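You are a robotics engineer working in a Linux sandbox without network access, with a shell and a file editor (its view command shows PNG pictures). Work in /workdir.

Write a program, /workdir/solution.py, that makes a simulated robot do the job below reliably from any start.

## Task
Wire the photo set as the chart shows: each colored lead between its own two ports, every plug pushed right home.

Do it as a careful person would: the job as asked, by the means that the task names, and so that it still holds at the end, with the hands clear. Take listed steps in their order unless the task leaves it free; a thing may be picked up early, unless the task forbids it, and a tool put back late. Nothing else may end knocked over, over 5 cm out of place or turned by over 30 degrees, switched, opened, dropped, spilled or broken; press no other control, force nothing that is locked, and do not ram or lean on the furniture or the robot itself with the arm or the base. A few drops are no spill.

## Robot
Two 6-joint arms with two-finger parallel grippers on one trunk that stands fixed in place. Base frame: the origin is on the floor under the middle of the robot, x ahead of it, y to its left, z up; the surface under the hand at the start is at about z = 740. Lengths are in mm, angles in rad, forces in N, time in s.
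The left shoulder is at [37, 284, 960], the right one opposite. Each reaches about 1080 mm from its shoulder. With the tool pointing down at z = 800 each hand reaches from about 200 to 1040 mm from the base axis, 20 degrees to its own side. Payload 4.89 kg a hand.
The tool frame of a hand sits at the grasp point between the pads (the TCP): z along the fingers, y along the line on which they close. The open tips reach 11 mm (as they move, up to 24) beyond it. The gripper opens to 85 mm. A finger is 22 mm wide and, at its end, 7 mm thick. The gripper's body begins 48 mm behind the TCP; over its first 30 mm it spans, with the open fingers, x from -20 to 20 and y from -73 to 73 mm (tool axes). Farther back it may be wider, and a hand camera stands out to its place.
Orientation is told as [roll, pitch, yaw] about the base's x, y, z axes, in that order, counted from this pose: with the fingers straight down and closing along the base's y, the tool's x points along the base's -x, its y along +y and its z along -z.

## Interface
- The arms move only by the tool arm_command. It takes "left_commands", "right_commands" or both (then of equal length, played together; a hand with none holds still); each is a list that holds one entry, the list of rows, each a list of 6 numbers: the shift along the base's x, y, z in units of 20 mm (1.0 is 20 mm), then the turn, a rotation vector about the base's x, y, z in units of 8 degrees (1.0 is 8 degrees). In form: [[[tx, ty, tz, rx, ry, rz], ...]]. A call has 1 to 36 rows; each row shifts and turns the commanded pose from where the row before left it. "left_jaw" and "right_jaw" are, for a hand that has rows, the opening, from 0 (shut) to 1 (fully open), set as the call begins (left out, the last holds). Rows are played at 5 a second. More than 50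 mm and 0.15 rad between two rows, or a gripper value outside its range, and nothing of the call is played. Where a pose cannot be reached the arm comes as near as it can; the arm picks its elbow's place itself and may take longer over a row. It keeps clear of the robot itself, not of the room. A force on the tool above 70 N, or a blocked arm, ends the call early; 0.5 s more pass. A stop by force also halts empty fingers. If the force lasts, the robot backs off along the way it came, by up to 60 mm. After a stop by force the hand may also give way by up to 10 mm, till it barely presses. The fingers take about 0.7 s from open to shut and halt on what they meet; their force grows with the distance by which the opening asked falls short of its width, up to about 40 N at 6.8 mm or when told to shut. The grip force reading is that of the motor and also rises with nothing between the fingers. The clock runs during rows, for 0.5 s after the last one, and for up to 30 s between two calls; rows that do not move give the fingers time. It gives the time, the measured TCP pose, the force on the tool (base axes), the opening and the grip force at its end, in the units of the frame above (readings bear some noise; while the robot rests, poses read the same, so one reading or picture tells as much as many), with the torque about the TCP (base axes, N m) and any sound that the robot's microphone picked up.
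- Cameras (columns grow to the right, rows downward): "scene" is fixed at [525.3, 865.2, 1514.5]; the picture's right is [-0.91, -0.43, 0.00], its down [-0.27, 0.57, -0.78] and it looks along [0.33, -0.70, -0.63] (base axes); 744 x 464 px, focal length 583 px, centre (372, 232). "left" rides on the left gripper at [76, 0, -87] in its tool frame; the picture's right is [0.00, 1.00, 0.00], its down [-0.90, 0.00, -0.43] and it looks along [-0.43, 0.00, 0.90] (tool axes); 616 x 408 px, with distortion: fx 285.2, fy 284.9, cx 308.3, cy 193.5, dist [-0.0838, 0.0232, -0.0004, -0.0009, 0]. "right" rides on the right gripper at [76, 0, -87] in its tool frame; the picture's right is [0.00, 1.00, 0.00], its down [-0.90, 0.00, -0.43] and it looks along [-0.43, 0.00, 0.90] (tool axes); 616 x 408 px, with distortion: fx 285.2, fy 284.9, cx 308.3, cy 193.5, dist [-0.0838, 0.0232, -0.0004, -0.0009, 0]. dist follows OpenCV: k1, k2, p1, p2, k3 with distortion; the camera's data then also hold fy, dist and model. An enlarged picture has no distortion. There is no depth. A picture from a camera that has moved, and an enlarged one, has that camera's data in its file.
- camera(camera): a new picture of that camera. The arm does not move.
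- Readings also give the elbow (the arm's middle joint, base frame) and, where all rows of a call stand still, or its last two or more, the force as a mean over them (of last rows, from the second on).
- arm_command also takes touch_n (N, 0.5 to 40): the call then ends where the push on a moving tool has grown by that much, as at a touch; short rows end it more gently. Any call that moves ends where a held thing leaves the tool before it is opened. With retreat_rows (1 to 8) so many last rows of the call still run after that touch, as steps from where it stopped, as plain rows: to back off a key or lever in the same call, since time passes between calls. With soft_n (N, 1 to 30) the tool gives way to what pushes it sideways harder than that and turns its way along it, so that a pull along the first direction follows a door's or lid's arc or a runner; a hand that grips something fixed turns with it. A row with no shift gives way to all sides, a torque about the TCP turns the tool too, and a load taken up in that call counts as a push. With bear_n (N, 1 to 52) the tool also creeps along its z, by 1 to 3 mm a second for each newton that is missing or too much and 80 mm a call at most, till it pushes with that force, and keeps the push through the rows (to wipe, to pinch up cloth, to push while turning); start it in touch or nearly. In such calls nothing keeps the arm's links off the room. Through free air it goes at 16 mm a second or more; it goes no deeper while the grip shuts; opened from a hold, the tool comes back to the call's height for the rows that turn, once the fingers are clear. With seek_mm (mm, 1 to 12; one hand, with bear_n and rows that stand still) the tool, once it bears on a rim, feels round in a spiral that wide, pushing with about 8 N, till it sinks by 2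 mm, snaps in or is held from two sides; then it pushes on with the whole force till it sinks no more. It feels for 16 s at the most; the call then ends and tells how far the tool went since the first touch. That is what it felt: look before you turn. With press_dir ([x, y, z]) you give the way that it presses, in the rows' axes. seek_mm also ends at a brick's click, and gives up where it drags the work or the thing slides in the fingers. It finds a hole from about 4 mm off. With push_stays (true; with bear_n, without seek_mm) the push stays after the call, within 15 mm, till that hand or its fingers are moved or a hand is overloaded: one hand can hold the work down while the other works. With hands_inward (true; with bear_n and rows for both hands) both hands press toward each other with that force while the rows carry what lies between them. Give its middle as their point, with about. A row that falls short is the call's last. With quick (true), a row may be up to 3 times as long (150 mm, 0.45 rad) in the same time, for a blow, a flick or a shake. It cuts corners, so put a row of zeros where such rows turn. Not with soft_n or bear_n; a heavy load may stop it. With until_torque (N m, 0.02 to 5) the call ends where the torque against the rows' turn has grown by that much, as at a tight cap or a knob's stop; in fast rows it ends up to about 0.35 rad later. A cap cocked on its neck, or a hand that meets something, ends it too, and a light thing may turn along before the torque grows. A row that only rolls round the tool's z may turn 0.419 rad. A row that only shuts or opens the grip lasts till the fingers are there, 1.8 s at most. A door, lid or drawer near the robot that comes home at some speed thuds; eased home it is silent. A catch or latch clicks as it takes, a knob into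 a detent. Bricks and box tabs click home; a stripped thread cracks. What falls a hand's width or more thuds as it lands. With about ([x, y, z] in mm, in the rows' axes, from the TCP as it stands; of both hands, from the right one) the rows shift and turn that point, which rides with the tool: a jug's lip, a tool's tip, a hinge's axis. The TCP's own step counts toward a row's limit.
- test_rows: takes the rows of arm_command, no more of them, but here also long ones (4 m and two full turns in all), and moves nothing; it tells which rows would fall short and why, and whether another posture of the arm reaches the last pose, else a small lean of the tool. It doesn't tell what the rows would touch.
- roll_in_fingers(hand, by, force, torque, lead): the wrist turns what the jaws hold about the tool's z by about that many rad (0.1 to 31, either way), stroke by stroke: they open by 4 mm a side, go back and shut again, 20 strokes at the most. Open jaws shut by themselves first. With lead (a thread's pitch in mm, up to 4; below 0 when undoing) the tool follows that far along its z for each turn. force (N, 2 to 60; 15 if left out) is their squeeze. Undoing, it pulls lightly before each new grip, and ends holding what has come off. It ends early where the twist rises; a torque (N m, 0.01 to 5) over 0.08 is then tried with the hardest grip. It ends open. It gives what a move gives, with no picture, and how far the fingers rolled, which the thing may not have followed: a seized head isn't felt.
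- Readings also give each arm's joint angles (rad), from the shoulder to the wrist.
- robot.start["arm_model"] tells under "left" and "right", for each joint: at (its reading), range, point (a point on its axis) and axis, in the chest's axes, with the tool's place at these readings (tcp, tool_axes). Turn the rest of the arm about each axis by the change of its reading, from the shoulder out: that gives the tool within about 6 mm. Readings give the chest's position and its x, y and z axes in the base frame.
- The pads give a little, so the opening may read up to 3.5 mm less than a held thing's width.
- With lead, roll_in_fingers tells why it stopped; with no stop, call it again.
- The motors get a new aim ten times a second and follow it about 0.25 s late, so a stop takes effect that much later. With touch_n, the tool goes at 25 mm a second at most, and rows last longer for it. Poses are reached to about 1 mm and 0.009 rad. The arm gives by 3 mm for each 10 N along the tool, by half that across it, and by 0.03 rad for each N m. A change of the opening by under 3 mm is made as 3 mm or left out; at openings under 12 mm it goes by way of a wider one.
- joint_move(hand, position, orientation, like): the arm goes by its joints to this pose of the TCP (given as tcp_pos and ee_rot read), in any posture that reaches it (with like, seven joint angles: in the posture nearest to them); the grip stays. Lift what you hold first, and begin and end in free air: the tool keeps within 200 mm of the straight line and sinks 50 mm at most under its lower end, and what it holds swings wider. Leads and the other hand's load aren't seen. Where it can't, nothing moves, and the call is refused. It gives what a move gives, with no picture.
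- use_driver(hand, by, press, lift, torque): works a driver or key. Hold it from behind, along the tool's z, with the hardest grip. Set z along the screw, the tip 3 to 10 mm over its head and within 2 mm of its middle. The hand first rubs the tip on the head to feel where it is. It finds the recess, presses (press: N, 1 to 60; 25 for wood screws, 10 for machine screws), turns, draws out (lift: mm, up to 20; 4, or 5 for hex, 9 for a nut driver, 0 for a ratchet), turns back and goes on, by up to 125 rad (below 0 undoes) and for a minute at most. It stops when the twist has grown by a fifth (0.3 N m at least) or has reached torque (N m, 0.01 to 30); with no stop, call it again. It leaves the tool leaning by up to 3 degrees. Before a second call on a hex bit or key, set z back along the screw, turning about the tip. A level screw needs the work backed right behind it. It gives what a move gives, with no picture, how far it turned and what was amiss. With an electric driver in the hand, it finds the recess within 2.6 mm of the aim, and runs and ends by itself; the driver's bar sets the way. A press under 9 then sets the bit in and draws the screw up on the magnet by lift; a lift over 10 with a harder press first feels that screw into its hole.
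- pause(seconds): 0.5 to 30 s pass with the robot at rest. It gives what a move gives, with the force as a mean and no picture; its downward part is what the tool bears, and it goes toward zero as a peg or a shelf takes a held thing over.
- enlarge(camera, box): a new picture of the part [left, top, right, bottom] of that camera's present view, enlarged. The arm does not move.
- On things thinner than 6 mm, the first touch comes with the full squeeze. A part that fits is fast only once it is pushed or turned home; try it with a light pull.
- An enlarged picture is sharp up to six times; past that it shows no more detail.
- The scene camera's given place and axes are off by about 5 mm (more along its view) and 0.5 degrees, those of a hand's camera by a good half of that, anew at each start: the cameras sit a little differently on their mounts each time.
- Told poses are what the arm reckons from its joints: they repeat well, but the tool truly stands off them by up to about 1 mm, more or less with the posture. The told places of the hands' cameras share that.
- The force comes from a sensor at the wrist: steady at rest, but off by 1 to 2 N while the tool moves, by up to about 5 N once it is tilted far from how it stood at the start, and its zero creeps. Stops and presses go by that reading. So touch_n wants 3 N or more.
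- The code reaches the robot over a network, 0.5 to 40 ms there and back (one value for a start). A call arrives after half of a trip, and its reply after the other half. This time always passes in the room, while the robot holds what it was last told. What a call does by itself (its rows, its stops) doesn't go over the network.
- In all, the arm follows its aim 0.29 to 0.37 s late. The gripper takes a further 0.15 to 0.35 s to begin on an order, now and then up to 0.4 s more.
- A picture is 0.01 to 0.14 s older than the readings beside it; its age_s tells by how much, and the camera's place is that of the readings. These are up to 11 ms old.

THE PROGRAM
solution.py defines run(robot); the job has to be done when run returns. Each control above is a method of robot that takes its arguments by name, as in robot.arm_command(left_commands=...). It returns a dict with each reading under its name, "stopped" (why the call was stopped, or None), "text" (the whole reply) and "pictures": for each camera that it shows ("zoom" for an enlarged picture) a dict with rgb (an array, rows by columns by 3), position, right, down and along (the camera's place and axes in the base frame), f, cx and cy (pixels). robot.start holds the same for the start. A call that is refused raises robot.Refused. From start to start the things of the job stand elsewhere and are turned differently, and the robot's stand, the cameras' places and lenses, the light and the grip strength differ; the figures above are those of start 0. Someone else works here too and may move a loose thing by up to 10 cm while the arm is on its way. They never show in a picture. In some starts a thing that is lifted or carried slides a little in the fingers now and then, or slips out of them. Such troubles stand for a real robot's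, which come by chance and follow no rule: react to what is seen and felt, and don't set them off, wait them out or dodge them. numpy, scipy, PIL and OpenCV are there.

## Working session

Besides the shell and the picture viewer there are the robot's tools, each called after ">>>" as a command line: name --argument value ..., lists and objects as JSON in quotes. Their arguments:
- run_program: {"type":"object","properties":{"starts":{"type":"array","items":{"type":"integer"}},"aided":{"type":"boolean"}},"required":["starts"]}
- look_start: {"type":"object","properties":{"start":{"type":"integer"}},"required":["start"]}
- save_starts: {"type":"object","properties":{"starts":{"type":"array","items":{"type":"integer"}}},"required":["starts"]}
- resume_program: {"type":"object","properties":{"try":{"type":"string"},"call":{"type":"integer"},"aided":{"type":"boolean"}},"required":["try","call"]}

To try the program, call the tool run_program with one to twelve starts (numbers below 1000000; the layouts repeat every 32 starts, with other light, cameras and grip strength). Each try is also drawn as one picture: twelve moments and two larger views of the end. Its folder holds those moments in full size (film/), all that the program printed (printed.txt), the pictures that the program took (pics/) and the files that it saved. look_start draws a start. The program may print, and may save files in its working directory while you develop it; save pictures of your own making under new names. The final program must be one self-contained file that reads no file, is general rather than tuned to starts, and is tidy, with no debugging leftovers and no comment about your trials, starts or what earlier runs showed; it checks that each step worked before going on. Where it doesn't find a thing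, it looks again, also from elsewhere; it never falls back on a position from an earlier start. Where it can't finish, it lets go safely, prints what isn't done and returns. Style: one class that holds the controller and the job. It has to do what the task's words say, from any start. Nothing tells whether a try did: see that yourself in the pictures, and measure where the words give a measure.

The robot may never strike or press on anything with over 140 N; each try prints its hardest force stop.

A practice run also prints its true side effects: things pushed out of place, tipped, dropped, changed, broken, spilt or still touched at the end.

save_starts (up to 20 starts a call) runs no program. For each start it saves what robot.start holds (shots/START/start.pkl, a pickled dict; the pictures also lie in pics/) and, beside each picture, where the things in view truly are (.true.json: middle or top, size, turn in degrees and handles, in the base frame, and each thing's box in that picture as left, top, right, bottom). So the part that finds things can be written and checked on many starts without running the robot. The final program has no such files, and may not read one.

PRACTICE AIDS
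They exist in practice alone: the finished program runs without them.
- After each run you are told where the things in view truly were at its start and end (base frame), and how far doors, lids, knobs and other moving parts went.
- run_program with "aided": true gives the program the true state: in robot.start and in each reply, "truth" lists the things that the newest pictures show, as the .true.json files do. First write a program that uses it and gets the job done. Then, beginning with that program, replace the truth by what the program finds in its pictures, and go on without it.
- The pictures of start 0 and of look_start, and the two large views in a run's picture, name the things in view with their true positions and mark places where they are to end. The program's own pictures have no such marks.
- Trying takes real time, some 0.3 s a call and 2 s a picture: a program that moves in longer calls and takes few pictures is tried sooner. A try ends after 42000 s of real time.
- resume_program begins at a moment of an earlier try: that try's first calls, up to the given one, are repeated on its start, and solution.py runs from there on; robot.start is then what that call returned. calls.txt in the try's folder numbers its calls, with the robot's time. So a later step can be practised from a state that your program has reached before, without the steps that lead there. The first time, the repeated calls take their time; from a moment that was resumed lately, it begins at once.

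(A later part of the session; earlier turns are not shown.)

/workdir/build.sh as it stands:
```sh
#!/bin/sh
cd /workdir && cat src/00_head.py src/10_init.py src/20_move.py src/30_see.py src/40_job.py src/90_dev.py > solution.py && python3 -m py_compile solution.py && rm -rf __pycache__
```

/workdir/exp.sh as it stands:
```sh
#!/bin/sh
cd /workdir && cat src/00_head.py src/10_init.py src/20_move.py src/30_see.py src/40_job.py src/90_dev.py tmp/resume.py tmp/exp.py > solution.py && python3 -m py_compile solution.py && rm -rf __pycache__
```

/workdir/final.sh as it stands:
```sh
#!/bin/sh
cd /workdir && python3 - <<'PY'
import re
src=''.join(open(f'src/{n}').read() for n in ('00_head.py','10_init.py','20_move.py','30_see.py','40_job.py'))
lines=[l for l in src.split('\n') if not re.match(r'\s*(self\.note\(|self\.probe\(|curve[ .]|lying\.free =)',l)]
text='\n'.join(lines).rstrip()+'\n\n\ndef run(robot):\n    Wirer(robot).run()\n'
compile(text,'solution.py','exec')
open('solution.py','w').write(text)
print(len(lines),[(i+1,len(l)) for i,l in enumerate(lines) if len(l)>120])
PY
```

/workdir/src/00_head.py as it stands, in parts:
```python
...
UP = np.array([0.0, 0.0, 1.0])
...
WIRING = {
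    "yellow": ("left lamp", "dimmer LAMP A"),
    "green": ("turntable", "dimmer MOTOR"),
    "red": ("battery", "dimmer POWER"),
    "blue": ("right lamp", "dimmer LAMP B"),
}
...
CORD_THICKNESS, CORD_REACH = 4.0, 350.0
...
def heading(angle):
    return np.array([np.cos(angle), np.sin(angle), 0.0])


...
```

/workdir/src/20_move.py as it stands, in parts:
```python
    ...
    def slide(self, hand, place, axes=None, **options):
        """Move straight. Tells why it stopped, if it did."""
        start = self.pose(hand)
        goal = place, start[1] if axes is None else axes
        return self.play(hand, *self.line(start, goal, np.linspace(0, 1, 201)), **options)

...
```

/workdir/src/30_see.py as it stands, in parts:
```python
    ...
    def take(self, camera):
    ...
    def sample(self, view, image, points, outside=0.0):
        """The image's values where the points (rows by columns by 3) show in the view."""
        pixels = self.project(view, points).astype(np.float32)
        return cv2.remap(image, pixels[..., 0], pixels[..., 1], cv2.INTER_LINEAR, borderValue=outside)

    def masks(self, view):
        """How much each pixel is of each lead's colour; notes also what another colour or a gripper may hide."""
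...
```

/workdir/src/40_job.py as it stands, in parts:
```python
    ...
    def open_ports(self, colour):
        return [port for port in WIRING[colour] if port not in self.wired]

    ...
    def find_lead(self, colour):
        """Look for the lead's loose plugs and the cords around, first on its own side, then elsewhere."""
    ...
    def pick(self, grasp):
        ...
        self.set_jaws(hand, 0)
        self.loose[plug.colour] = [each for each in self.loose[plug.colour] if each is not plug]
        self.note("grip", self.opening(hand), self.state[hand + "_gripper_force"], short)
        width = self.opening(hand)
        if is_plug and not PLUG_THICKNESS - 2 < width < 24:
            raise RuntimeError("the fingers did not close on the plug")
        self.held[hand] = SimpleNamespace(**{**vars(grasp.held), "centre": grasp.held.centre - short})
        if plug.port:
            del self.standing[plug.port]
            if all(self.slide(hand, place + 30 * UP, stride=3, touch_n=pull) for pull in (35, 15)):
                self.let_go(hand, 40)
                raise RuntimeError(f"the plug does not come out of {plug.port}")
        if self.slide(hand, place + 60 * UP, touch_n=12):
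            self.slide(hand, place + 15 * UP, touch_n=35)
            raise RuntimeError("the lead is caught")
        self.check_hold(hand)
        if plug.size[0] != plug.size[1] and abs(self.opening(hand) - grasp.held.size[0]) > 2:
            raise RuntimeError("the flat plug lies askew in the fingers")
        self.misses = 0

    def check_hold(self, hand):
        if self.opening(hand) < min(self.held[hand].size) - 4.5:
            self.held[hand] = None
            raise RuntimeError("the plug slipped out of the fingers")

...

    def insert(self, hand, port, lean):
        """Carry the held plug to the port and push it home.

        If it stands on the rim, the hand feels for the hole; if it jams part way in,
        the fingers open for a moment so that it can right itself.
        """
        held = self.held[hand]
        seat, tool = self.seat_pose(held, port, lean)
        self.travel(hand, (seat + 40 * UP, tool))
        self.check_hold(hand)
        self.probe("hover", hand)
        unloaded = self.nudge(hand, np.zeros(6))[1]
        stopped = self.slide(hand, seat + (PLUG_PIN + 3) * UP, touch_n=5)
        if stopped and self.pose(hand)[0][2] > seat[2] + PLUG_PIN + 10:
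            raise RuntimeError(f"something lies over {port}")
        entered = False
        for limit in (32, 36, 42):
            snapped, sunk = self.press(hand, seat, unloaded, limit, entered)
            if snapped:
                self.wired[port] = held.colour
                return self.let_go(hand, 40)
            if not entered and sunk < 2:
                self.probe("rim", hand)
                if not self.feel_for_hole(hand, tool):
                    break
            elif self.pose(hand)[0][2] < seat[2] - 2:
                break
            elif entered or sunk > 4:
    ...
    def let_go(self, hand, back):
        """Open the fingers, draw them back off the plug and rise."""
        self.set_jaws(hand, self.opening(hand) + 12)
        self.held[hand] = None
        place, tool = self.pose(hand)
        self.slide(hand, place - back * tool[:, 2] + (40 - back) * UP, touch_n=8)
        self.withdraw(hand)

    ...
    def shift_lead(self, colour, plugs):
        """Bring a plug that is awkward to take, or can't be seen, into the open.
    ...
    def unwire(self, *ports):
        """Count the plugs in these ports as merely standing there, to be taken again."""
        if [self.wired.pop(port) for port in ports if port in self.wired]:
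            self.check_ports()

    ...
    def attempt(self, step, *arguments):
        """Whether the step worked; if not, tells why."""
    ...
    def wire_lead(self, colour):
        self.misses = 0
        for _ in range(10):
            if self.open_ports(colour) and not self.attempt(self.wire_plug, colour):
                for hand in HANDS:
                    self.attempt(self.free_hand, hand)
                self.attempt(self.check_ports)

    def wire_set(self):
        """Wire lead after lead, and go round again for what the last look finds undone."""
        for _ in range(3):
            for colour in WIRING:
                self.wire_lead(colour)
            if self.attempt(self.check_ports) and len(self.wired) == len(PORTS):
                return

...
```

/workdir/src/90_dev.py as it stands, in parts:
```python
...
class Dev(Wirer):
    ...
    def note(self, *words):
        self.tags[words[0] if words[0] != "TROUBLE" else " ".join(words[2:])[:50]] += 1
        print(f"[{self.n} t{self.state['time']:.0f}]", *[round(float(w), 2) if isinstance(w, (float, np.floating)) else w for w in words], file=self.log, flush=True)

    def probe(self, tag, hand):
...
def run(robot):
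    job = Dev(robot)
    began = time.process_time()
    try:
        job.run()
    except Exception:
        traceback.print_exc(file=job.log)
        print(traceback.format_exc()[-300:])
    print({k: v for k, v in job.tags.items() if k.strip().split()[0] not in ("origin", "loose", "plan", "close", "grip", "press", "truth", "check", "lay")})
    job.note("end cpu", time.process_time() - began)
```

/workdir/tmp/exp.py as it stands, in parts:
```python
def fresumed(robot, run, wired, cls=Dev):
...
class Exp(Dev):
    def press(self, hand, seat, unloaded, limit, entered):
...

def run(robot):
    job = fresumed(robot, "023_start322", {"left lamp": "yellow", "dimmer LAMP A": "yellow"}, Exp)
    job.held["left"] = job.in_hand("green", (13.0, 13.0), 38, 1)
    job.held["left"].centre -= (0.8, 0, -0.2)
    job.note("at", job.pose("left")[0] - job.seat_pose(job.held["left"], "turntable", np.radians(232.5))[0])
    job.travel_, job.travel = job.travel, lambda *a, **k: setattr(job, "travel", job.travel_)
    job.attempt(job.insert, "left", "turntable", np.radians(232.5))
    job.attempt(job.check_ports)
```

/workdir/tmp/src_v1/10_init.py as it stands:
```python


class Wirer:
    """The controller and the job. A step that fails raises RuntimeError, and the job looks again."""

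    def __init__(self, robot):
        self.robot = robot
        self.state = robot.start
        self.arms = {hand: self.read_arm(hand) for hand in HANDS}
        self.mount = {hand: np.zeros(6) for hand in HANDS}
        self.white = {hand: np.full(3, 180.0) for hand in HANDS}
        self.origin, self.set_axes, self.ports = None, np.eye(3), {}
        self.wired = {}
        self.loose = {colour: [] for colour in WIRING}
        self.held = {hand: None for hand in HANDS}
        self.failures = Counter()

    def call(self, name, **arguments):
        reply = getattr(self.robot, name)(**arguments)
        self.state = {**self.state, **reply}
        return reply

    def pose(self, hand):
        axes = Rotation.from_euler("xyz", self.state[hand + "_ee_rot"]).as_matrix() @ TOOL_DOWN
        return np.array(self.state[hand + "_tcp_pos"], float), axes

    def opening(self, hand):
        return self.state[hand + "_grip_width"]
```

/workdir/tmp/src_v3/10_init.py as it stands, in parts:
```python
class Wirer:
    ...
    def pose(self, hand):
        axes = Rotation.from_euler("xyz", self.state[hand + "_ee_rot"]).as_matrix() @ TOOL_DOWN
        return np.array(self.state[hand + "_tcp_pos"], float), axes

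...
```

View /workdir/tmp/v.png

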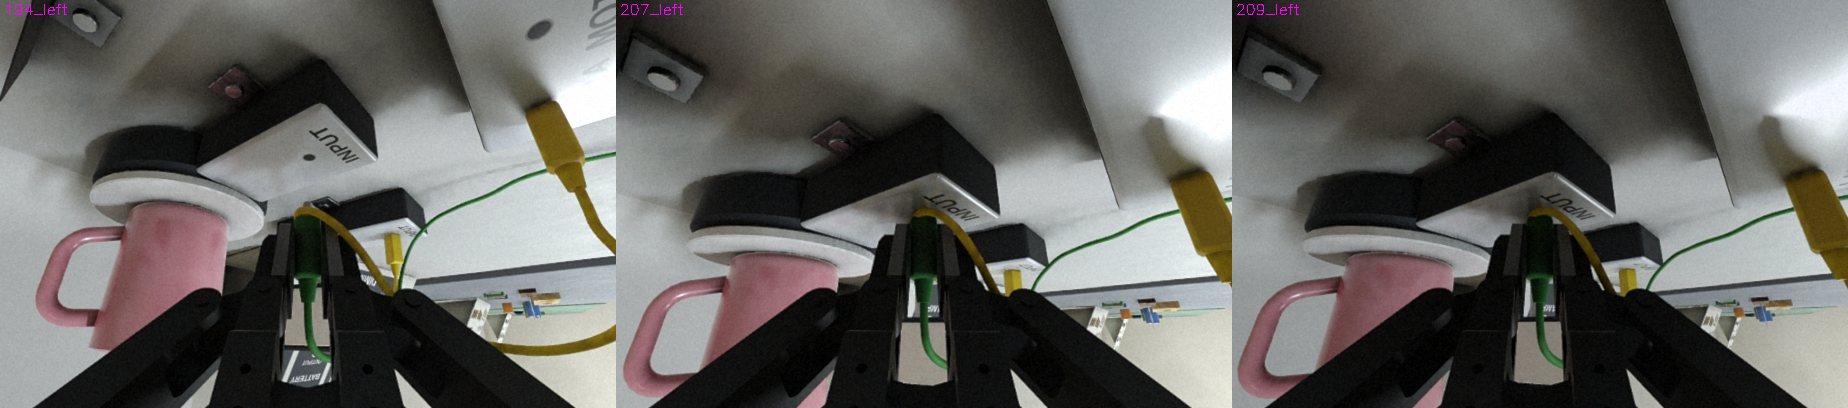

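```bash
cd /workdir && python3 - <<'EOF'
def sub(path, old, new):
    s=open(path).read()
    assert s.count(old)==1, (path, old, s.count(old))
    open(path,'w').write(s.replace(old,new))
p='src/40_job.py'
sub(p,'''            del self.standing[plug.port]
            if all(self.slide(hand, place + 30 * UP, stride=3, touch_n=pull) for pull in (35, 15)):
                self.let_go(hand, 40)
                raise RuntimeError(f"the plug does not come out of {plug.port}")
''','''            del self.standing[plug.port]
            self.pull_out(hand, plug.port)
''')
sub(p,'''    def check_hold(self, hand):
''','''    def pull_out(self, hand, port):
        clear = self.pose(hand)[0] + 30 * UP
        if all(self.slide(hand, clear, stride=3, touch_n=pull) for pull in (35, 15)):
            self.let_go(hand, 40)
            raise RuntimeError(f"the plug does not come out of {port}")

    def check_hold(self, hand):
''')
sub(p,'''    def insert(self, hand, port, lean):
''','''    def check_foot(self, hand, port):
        """Look at the foot of the plug in the port; if another lead's cord is caught there, pull the plug out."""
        view = self.take(hand)
        foot = self.ports[port] + np.array([[radius * heading(angle) + UP * CORD_THICKNESS / 2
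                                             for angle in np.arange(24) * np.pi / 12] for radius in (4, 6, 8, 10)])
        self.note("foot", port, {c: round(float(self.sample(view, m, foot).mean()), 2) for c, m in self.masks(view).items()})
        for colour, mask in self.masks(view).items():
            if colour != self.held[hand].colour and self.sample(view, mask, foot).mean() > 0.12:
                self.pull_out(hand, port)
                raise RuntimeError(f"the {colour} cord was caught under the plug in {port}")

    def insert(self, hand, port, lean):
''')
sub(p,'''            snapped, sunk = self.press(hand, seat, unloaded, limit, entered)
''','''            snapped, sunk = self.press(hand, seat, unloaded, limit, entered)
            self.check_foot(hand, port)
''')
s=open('tmp/exp.py').read()
s=s.replace('''    job.attempt(job.check_ports)
''','''    job.attempt(job.free_hand, "left")
    job.attempt(job.check_ports)
    job.wire_lead("green")
    job.attempt(job.check_ports)
''').replace('"yellow"}, Exp)','"yellow"}, Dev)').replace('''    job.note("at"''','''    job.held["left"].size = (13.0, 13.0)
    job.note("at"''')
open('tmp/exp.py','w').write(s)
s=open('src/90_dev.py').read()
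open('src/90_dev.py','w').write(s.replace('"check", "lay")','"check", "lay", "foot")'))
EOF
./exp.sh
```

```text
(no output)
```

>>> resume_program --try "runs/023_start322" --call 156 --aided true

```text
start 322: the program crashed; ended at 413 s after 14 calls; force stops 0; side effects: set green lead b is still touched; set yellow lead is still touched; picture: runs/028_start322/film.png
truly, at the start (base frame, mm): yellow lead middle [895.0, 420.0, 742.0]; yellow plug middle [843.0, 294.0, 746.0], turned 169.0 degrees; yellow plug middle [896.0, 284.0, 746.0], turned 169.0 degrees; green lead middle [738.0, 480.0, 742.0]; green plug middle [770.0, 348.0, 746.0], turned -155.0 degrees; green plug middle [819.0, 371.0, 746.0], turned -155.0 degrees; red lead middle [719.0, -209.0, 742.0]; red plug middle [697.0, -75.0, 746.0], turned -2.0 degrees; red plug middle [751.0, -77.0, 746.0], turned -2.0 degrees; blue lead middle [823.0, -230.0, 742.0]; blue plug middle [838.0, -95.0, 746.0], turned -18.0 degrees; blue plug middle [889.0, -111.0, 746.0], turned -18.0 degrees
truly, at the end (base frame, mm): yellow lead middle [923.0, 222.0, 837.0]; yellow plug middle [838.0, 202.0, 784.0], turned -83.0 degrees; yellow plug middle [965.0, 330.0, 784.0], turned 121.0 degrees; green lead middle [912.0, 295.0, 806.0]; green plug middle [741.0, 341.0, 746.0], turned 73.0 degrees; green plug middle [947.0, 169.0, 816.0], turned 142.0 degrees; red lead middle [719.0, -209.0, 742.0]; red plug middle [697.0, -75.0, 746.0], turned -2.0 degrees; red plug middle [751.0, -77.0, 746.0], turned -2.0 degrees; blue lead middle [823.0, -230.0, 742.0]; blue plug middle [838.0, -95.0, 746.0], turned -18.0 degrees; sample mug middle [1083.0, 153.0, 830.0], turned -70.0 degrees
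Traceback (most recent call last):
  File "solution.py", line 1351, in attempt
    step(*arguments)
    ~~~~^^^^^^^^^^^^
  File "solution.py", line 1118, in insert
    self.check_foot(hand, port)
    ~~~~~~~~~~~~~~~^^^^^^^^^^^^
  File "solution.py", line 1098, in check_foot
    raise RuntimeError(f"the {colour} cord was caught under the plug in {port}")
RuntimeError: the yellow cord was caught under the plug in turntable

During handling of the above exception, another exception occurred:

Traceback (most recent call last):
  File "solution.py", line 1448, in run
    job.attempt(job.insert, "left", "turntable", np.radians(232.5))
    ~~~~~~~~~~~^^^^^^^^^^^^^^^^^^^^^^^^^^^^^^^^^^^^^^^^^^^^^^^^^^^^
  File "solution.py", line 1355, in attempt
    self.note("TROUBLE", step.__name__, *arguments, str(trouble)[:80])
    ~~~~~~~~~^^^^^^^^^^^^^^^^^^^^^^^^^^^^^^^^^^^^^^^^^^^^^^^^^^^^^^^^^
  File "solution.py", line 1360, in note
    self.tags[words[0] if words[0] != "TROUBLE" else " ".join(words[2:])[:50]] += 1
                                                     ~~~~~~~~^^^^^^^^^^^
TypeError: sequence item 2: expected str instance, numpy.float64 found
```

```bash
cd /workdir && R=$(ls -d runs/*_start322 | tail -1); echo $R; cut -c1-170 $R/log.txt | grep -v "False None\|truth err"
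```

```text
runs/028_start322
[0 t395] at [-0.13  0.03 40.78]
[1 t395]   truth hover off(plug axes) [4.47 0.17 0.72] tilt 3 yaw 142.0
[3 t398]   call 5 None stopped in row 1 (left hand): the force on the tool changed by as much as was asked; the c
[11 t408] press [-0.13 -0.07] 12.2:5 10.3:8 9.3:12 8.9:16 6.9:21 6.6:25 6.4:30 6.3:33
[13 t410] foot turntable {'red': 0.0, 'yellow': 0.28, 'green': 0.37, 'blue': 0.0}
```

```bash
cd /workdir && sed -i 's/" ".join(words\[2:\])/" ".join(map(str, words[2:]))/' src/90_dev.py && ./exp.sh
```

```text
(no output)
```

>>> resume_program --try "runs/023_start322" --call 156 --aided true

```text
start 322: the program ran to its end; ended at 650 s after 121 calls; force stops 0; side effects: none; picture: runs/029_start322/film.png
truly, at the start (base frame, mm): yellow lead middle [895.0, 420.0, 742.0]; yellow plug middle [843.0, 294.0, 746.0], turned 169.0 degrees; yellow plug middle [896.0, 284.0, 746.0], turned 169.0 degrees; green lead middle [738.0, 480.0, 742.0]; green plug middle [770.0, 348.0, 746.0], turned -155.0 degrees; green plug middle [819.0, 371.0, 746.0], turned -155.0 degrees; red lead middle [719.0, -209.0, 742.0]; red plug middle [697.0, -75.0, 746.0], turned -2.0 degrees; red plug middle [751.0, -77.0, 746.0], turned -2.0 degrees; blue lead middle [823.0, -230.0, 742.0]; blue plug middle [838.0, -95.0, 746.0], turned -18.0 degrees; blue plug middle [889.0, -111.0, 746.0], turned -18.0 degrees
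truly, at the end (base frame, mm): yellow lead middle [923.0, 228.0, 825.0]; yellow plug middle [838.0, 202.0, 784.0], turned -83.0 degrees; yellow plug middle [965.0, 330.0, 784.0], turned 121.0 degrees; green lead middle [919.0, 233.0, 826.0]; green plug middle [838.0, 154.0, 784.0], turned 90.0 degrees; green plug middle [947.0, 170.0, 785.0], turned 46.0 degrees; red lead middle [719.0, -209.0, 742.0]; red plug middle [697.0, -75.0, 746.0], turned -2.0 degrees; red plug middle [751.0, -77.0, 746.0], turned -2.0 degrees; blue lead middle [823.0, -230.0, 742.0]; blue plug middle [838.0, -95.0, 746.0], turned -18.0 degrees; blue plug middle [889.0, -111.0, 746.0], turned -18.0 degrees; sample mug middle [1083.0, 153.0, 830.0], turned -70.0 degrees
```

```bash
cd /workdir && R=$(ls -d runs/*_start322 | tail -1); echo $R; cut -c1-170 $R/log.txt | grep -v "False None\|truth"
```

```text
runs/029_start322
[0 t395] at [-0.13  0.03 40.78]
[11 t408] press [-0.03 -0.07] 11.6:5 9.4:8 8.9:12 7.9:17 5.8:22 5.4:26 5.3:29 5.1:33 snap
[13 t410] foot turntable {'red': 0.0, 'yellow': 0.31, 'green': 0.3, 'blue': 0.0}
[14 t412]   call 35 pop 
[14 t412] TROUBLE insert left turntable 4.06 the yellow cord was caught under the plug in turntable
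[15 t412] lay down [ 17.27 173.15  27.2 ] 2.14 False
[28 t450] check left lamp True 0.19 0.93
[28 t450] check dimmer LAMP A True 0.59 0.93
[48 t490]   loose green [ 12. 161.   6.] dir -73 tilt [ 0. 24.] (13.0, 13.0) fit 0.89 False [ 1.95  0.46 23.4  46.2   6.  ]
[48 t490]   loose green [-88. 223.   6.] dir 176 tilt [-1.  2.] (13.0, 13.0) fit 0.79 True [-0.51 -1.14  7.22  2.8   6.  ]
[48 t490] plan turntable ('green', 'left', 38, 1) open 31.0 lean 225.0 cost 2.82 0.0
[51 t503] close [851.52 291.1  746.87] [ 0.68 -1.22  0.48] [-0.    0.03  0.01] fit 0.98 False
[54 t510] grip 17.2 31.6 [-0.22  0.   -0.12]
[67 t537] press [ 0.25 -0.23] 9.1:2 7.5:6 5.9:10 5.3:14 0.3:14 snap 0.3:19 0.3:24
[69 t539] foot turntable {'red': 0.0, 'yellow': 0.0, 'green': 0.42, 'blue': 0.0}
[84 t571]   loose green [-70. 193.   7.] dir 177 tilt [ 1. -1.] (13.0, 13.0) fit 0.91 True [ 0.31  0.84 -1.41  0.36  6.  ]
[84 t571] plan dimmer MOTOR ('green', 'left', 52, 1) open 31.0 lean 180.0 cost 1.38 1.35
[87 t583] close [767.75 324.33 746.38] [-0.95 -0.25 -0.12] [-0.02 -0.01 -0.  ] fit 0.95 True
[90 t590] grip 13.1 31.7 [-0.85  0.   -0.2 ]
[103 t617] press [ 0.1 -1.2] 8.8:2 7.2:8 5.7:11 4.6:16 0.6:15 snap 0.4:21 0.3:29
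[105 t619] foot dimmer MOTOR {'red': 0.0, 'yellow': 0.0, 'green': 0.71, 'blue': 0.0}
[114 t637] check left lamp True 0.22 0.91
[114 t637] check dimmer LAMP A True 0.7 0.93
[114 t637] check turntable True -1.19 0.91
[114 t637] check dimmer MOTOR True -0.03 0.92
```

```bash
cd /workdir && grep -h -o "call [0-9None]* [a-z ,;]* " runs/0[12]*/log.txt | grep -v "None None\| None " | sort | uniq -c; grep -B2 " pop" runs/01[89]*/log.txt runs/02[0-2]*/log.txt | cut -c1-150 | head -40; sed -n '/def wire_plug/,/def attempt/p' src/40_job.py
```

```text
      1 call 10 thud 
      2 call 10 thud stopped in row 
      5 call 35 pop 
      3 call 40 pop 
      1 call 40 pop stopped in row 
      1 call 5 pop stopped in row 
runs/018_start2/log.txt-[209 t528] close [839.18 106.42 786.79] [-0.02 -0.01 -2.29] [-0.01  0.01 -0.02] fit 0.98 False
runs/018_start2/log.txt-[212 t534] grip 18.2 44.3 [-0.31 -0.    0.11]
runs/018_start2/log.txt:[213 t537]   call 40 pop 
--
runs/018_start2/log.txt-[270 t683] close [838.76 106.4  789.38] [-0.45  0.07  0.45] [-0.    0.   -0.03] fit 0.96 False
runs/018_start2/log.txt-[273 t689] grip 18.2 44.0 [-0.14 -0.   -0.31]
runs/018_start2/log.txt:[274 t692]   call 40 pop 
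--
runs/018_start2/log.txt-[331 t844] close [839.05 106.28 789.7 ] [-0.1   0.04  1.5 ] [ 0.    0.01 -0.02] fit 0.95 False
runs/018_start2/log.txt-[334 t850] grip 13.3 43.6 [-0.01  0.    0.11]
runs/018_start2/log.txt:[335 t852]   call 40 pop stopped in row 8 (right hand): the force on the tool changed by as much as was asked; the 
--
runs/018_start22/log.txt-[1056 t2463] close [788.07  55.17 789.94] [-0.12  0.06  2.67] [-0.02  0.01  0.01] fit 0.96 False
runs/018_start22/log.txt-[1059 t2469] grip 13.3 31.2 [-0.24  0.    0.58]
runs/018_start22/log.txt:[1060 t2472]   call 40 pop 
--
runs/019_start30/log.txt-[589 t1500] TROUBLE wire_plug yellow the lead is caught
runs/019_start30/log.txt-[590 t1500] TROUBLE lay_down left no place to lay the plug down
runs/019_start30/log.txt:[591 t1501]   call 5 pop stopped in row 1 (left hand): the force on the tool changed by as much as was asked; the c
--
runs/019_start30/log.txt-[816 t2002] grip 2.9 33.9 [-0.3   0.   -0.24]
runs/019_start30/log.txt-[817 t2003]   call 12 None stopped in row 1 (left hand): the force on the tool changed by as much as was asked; the c
runs/019_start30/log.txt:[818 t2004]   call 35 pop 
--
runs/020_start30/log.txt-[272 t691] close [913.97 229.93 790.94] [ 0.11 -0.13  0.01] [0.   0.   0.01] fit 0.96 False
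runs/020_start30/log.txt-[275 t697] grip 13.1 33.3 [ 0.23 -0.   -0.11]
runs/020_start30/log.txt:[276 t700]   call 35 pop 
--
runs/022_start124/log.txt-[317 t740] close [ 914.36 -220.82  789.95] [ 0.01  0.16 -0.1 ] [ 0.01  0.01 -0.03] fit 0.96 False
runs/022_start124/log.txt-[320 t746] grip 13.2 33.0 [ 0.06 -0.   -0.5 ]
runs/022_start124/log.txt:[321 t749]   call 35 pop 
--
runs/022_start98/log.txt-[279 t658] close [837.19 105.39 790.69] [-0.02  0.03  0.89] [-0.01  0.01  0.01] fit 0.97 False
runs/022_start98/log.txt-[282 t664] grip 13.2 31.7 [-0.06 -0.   -0.5 ]
runs/022_start98/log.txt:[283 t667]   call 35 pop 
    def wire_plug(self, colour):
        """One step toward the lead's next open port: as a rule, a plug taken there and pushed home.

        A flat plug that needs another hold for its far port goes by way of the lead's near port.
        """
        self.find_lead(colour)
        self.probe("found", colour)
        port, (far, near) = self.open_ports(colour)[0], WIRING[colour]
        plugs = ([plug for plug in self.standing.values() if plug.colour == colour]
                 or sorted(self.loose[colour], key=lambda plug: -plug.centre[0]))[:1]
        if not plugs:
            return self.shift_lead(colour, plugs)
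        by_way = port == far and not plugs[0].port and self.regrip_needed(plugs[0], far)
        if by_way:
            port = near
        if port not in self.wired:
            plan = self.plan(plugs[0], port)
            awkward = plan and (self.misses or plan[0].cost > 2.7 + 3 * self.failures["shift", port])
            if plan is None or (awkward and not plugs[0].port):
                self.failures["shift", port] += 1
                return self.shift_lead(colour, plugs)
            grasp, lean = plan
            choices = [grasp.key, (port, grasp.hand, round(lean * 2))]
            self.failures.update(choices)
            self.pick(grasp)
            self.insert(grasp.hand, port, lean)
            self.failures.subtract(choices)
        if by_way:
            self.unwire(near)

    def attempt(self, step, *arguments):
```

```bash
cd /workdir && python3 - <<'EOF'
def sub(path, old, new):
    s=open(path).read()
    assert s.count(old)==1, (path, old, s.count(old))
    open(path,'w').write(s.replace(old,new))
p='src/40_job.py'
sub(p,'''                self.pull_out(hand, port)
                raise RuntimeError(f"the {colour} cord''','''                self.failures["caught", colour] += 1
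                self.pull_out(hand, port)
                raise RuntimeError(f"the {colour} cord''')
sub(p,'''    def wire_plug(self, colour):
''','''    def next_plug(self, colour):
        """Look for the lead's plug to take next. Gives it in a list, which is empty if none is seen."""
        self.find_lead(colour)
        self.probe("found", colour)
        standing = [plug for plug in self.standing.values() if plug.colour == colour]
        return (standing or sorted(self.loose[colour], key=lambda plug: -plug.centre[0]))[:1]

    def clear_away(self, colour):
        """Lay aside a lead whose cord keeps getting under another's plug; it is wired again later."""
        self.failures["caught", colour] = 0
        self.unwire(WIRING[colour][1])
        self.shift_lead(colour, self.next_plug(colour))

    def wire_plug(self, colour):
''')
sub(p,'''        self.find_lead(colour)
        self.probe("found", colour)
        port, (far, near) = self.open_ports(colour)[0], WIRING[colour]
        plugs = ([plug for plug in self.standing.values() if plug.colour == colour]
                 or sorted(self.loose[colour], key=lambda plug: -plug.centre[0]))[:1]
''','''        for other in WIRING:
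            if self.failures["caught", other] > 1:
                return self.clear_away(other)
        plugs, port, (far, near) = self.next_plug(colour), self.open_ports(colour)[0], WIRING[colour]
''')
s=open('tmp/exp.py').read()
s=s[:s.index('def run(robot)')]+'''def run(robot):
    job = fresumed(robot, "023_start322", {"left lamp": "yellow", "dimmer LAMP A": "yellow"}, Dev)
    job.failures["caught", "yellow"] = 2
    job.wire_set()
    print(job.wired, job.tags)
'''
open('tmp/exp.py','w').write(s)
EOF
./exp.sh
```

```text
(no output)
```

>>> resume_program --try "runs/023_start322" --call 135 --aided true

```text
start 322: the program ran to its end; ended at 1236 s after 403 calls; force stops 0; side effects: none; picture: runs/030_start322/film.png
truly, at the start (base frame, mm): yellow lead middle [895.0, 420.0, 742.0]; yellow plug middle [843.0, 294.0, 746.0], turned 169.0 degrees; yellow plug middle [896.0, 284.0, 746.0], turned 169.0 degrees; green lead middle [738.0, 480.0, 742.0]; green plug middle [770.0, 348.0, 746.0], turned -155.0 degrees; green plug middle [819.0, 371.0, 746.0], turned -155.0 degrees; red lead middle [719.0, -209.0, 742.0]; red plug middle [697.0, -75.0, 746.0], turned -2.0 degrees; red plug middle [751.0, -77.0, 746.0], turned -2.0 degrees; blue lead middle [823.0, -230.0, 742.0]; blue plug middle [838.0, -95.0, 746.0], turned -18.0 degrees; blue plug middle [889.0, -111.0, 746.0], turned -18.0 degrees
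truly, at the end (base frame, mm): yellow lead middle [887.0, 299.0, 792.0]; yellow plug middle [839.0, 202.0, 784.0], turned 0.0 degrees; yellow plug middle [965.0, 330.0, 784.0], turned 121.0 degrees; green lead middle [907.0, 238.0, 807.0]; green plug middle [838.0, 154.0, 784.0], turned 105.0 degrees; green plug middle [947.0, 170.0, 784.0], turned 143.0 degrees; red lead middle [931.0, 81.0, 795.0]; red plug middle [838.0, 106.0, 785.0], turned 179.0 degrees; red plug middle [963.0, 15.0, 785.0], turned 180.0 degrees; blue lead middle [886.0, -72.0, 801.0]; blue plug middle [838.0, 58.0, 784.0], turned 172.0 degrees; blue plug middle [965.0, -120.0, 784.0], turned 51.0 degrees; sample mug middle [1083.0, 153.0, 830.0], turned -70.0 degrees
{'left lamp': 'yellow', 'turntable': 'green', 'dimmer MOTOR': 'green', 'battery': 'red', 'dimmer POWER': 'red', 'right lamp': 'blue', 'dimmer LAMP B': 'blue', 'dimmer LAMP A': 'yellow'} Counter({'check': 32, '  loose': 12, '  truth err': 12, 'close': 10, 'grip': 10, 'plan': 9, '  truth': 9, 'press': 9, 'foot': 9, '  call': 3, 'shift': 2, 'lay down': 2, 'seek': 1})
```

```bash
cd /workdir && R=$(ls -d runs/*_start322 | tail -1); echo $R; cut -c1-130 $R/log.txt | grep "plan\|shift\|foot\|TROUBLE\|call\|lay down"; ./build.sh
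```

```text
runs/030_start322
[20 t368] shift ('yellow', 'left', 65, -1) (13.0, 13.0) [-0.05 72.16 50.33] 31.0 0.5 False
[27 t389]   call 35 pop 
[28 t391] lay down [-48.83 126.58  29.29] 2.24 False
[32 t404]   call 5 None stopped in row 2 (left hand): the force on the tool changed by as much as was asked; the c
[47 t437] plan turntable ('green', 'left', 38, 1) open 31.0 lean 232.5 cost 1.0 0.56
[68 t492] foot turntable {'red': 0.0, 'yellow': 0.0, 'green': 0.28, 'blue': 0.0}
[83 t524] plan dimmer MOTOR ('green', 'left', 52, 1) open 31.0 lean 195.0 cost 0.93 0.91
[104 t574] foot dimmer MOTOR {'red': 0.0, 'yellow': 0.0, 'green': 0.66, 'blue': 0.0}
[120 t614] plan dimmer POWER ('red', 'right', 38, 1) open 36.0 lean 270.0 cost 1.23 0.0
[142 t670] foot dimmer POWER {'red': 0.89, 'yellow': 0.0, 'green': 0.0, 'blue': 0.0}
[171 t726] plan battery ('red', 'right', 38, 1) open 31.0 lean 180.0 cost 0.82 0.79
[178 t753]   call 35 pop 
[194 t780] foot battery {'red': 0.74, 'yellow': 0.0, 'green': 0.0, 'blue': 0.0}
[209 t812] plan dimmer POWER ('red', 'right', 60, 1) open 36.0 lean 270.0 cost 3.87 1.2
[230 t864] foot dimmer POWER {'red': 0.88, 'yellow': 0.0, 'green': 0.0, 'blue': 0.0}
[245 t898] plan right lamp ('blue', 'right', 38, 1) open 31.0 lean 142.5 cost 0.49 0.0
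[267 t946] foot right lamp {'red': 0.0, 'yellow': 0.0, 'green': 0.0, 'blue': 0.71}
[282 t978] plan dimmer LAMP B ('blue', 'right', 55, -1) open 31.0 lean 165.0 cost 4.92 3.76
[282 t978] shift ('blue', 'right', 78, 1) (13.0, 13.0) [  -5.04 -230.21    6.42] 31.0 0.07 False
[288 t997] lay down [ -12.86 -243.67   28.45] -0.03 False
[306 t1040] plan dimmer LAMP B ('blue', 'right', 45, 1) open 31.0 lean 172.5 cost 0.93 0.6
[327 t1085] foot dimmer LAMP B {'red': 0.0, 'yellow': 0.0, 'green': 0.0, 'blue': 0.69}
[357 t1146] plan dimmer LAMP A ('yellow', 'left', 38, 1) open 31.0 lean 180.0 cost 0.79 0.0
[376 t1186] foot dimmer LAMP A {'red': 0.0, 'yellow': 0.0, 'green': 0.0, 'blue': 0.0}
[387 t1205] foot dimmer LAMP A {'red': 0.01, 'yellow': 0.65, 'green': 0.0, 'blue': 0.0}
```

```bash
cd /workdir && ./final.sh && cp solution.py tmp/final_v2.py && rm -rf tmp/src_v4 && cp -r src tmp/src_v4 && md5sum solution.py && grep -c "self.note\|self.probe" solution.py
```

```text
1314 []
ca10991a82cc902a6df3d568e28ee6b1  solution.py
0
```

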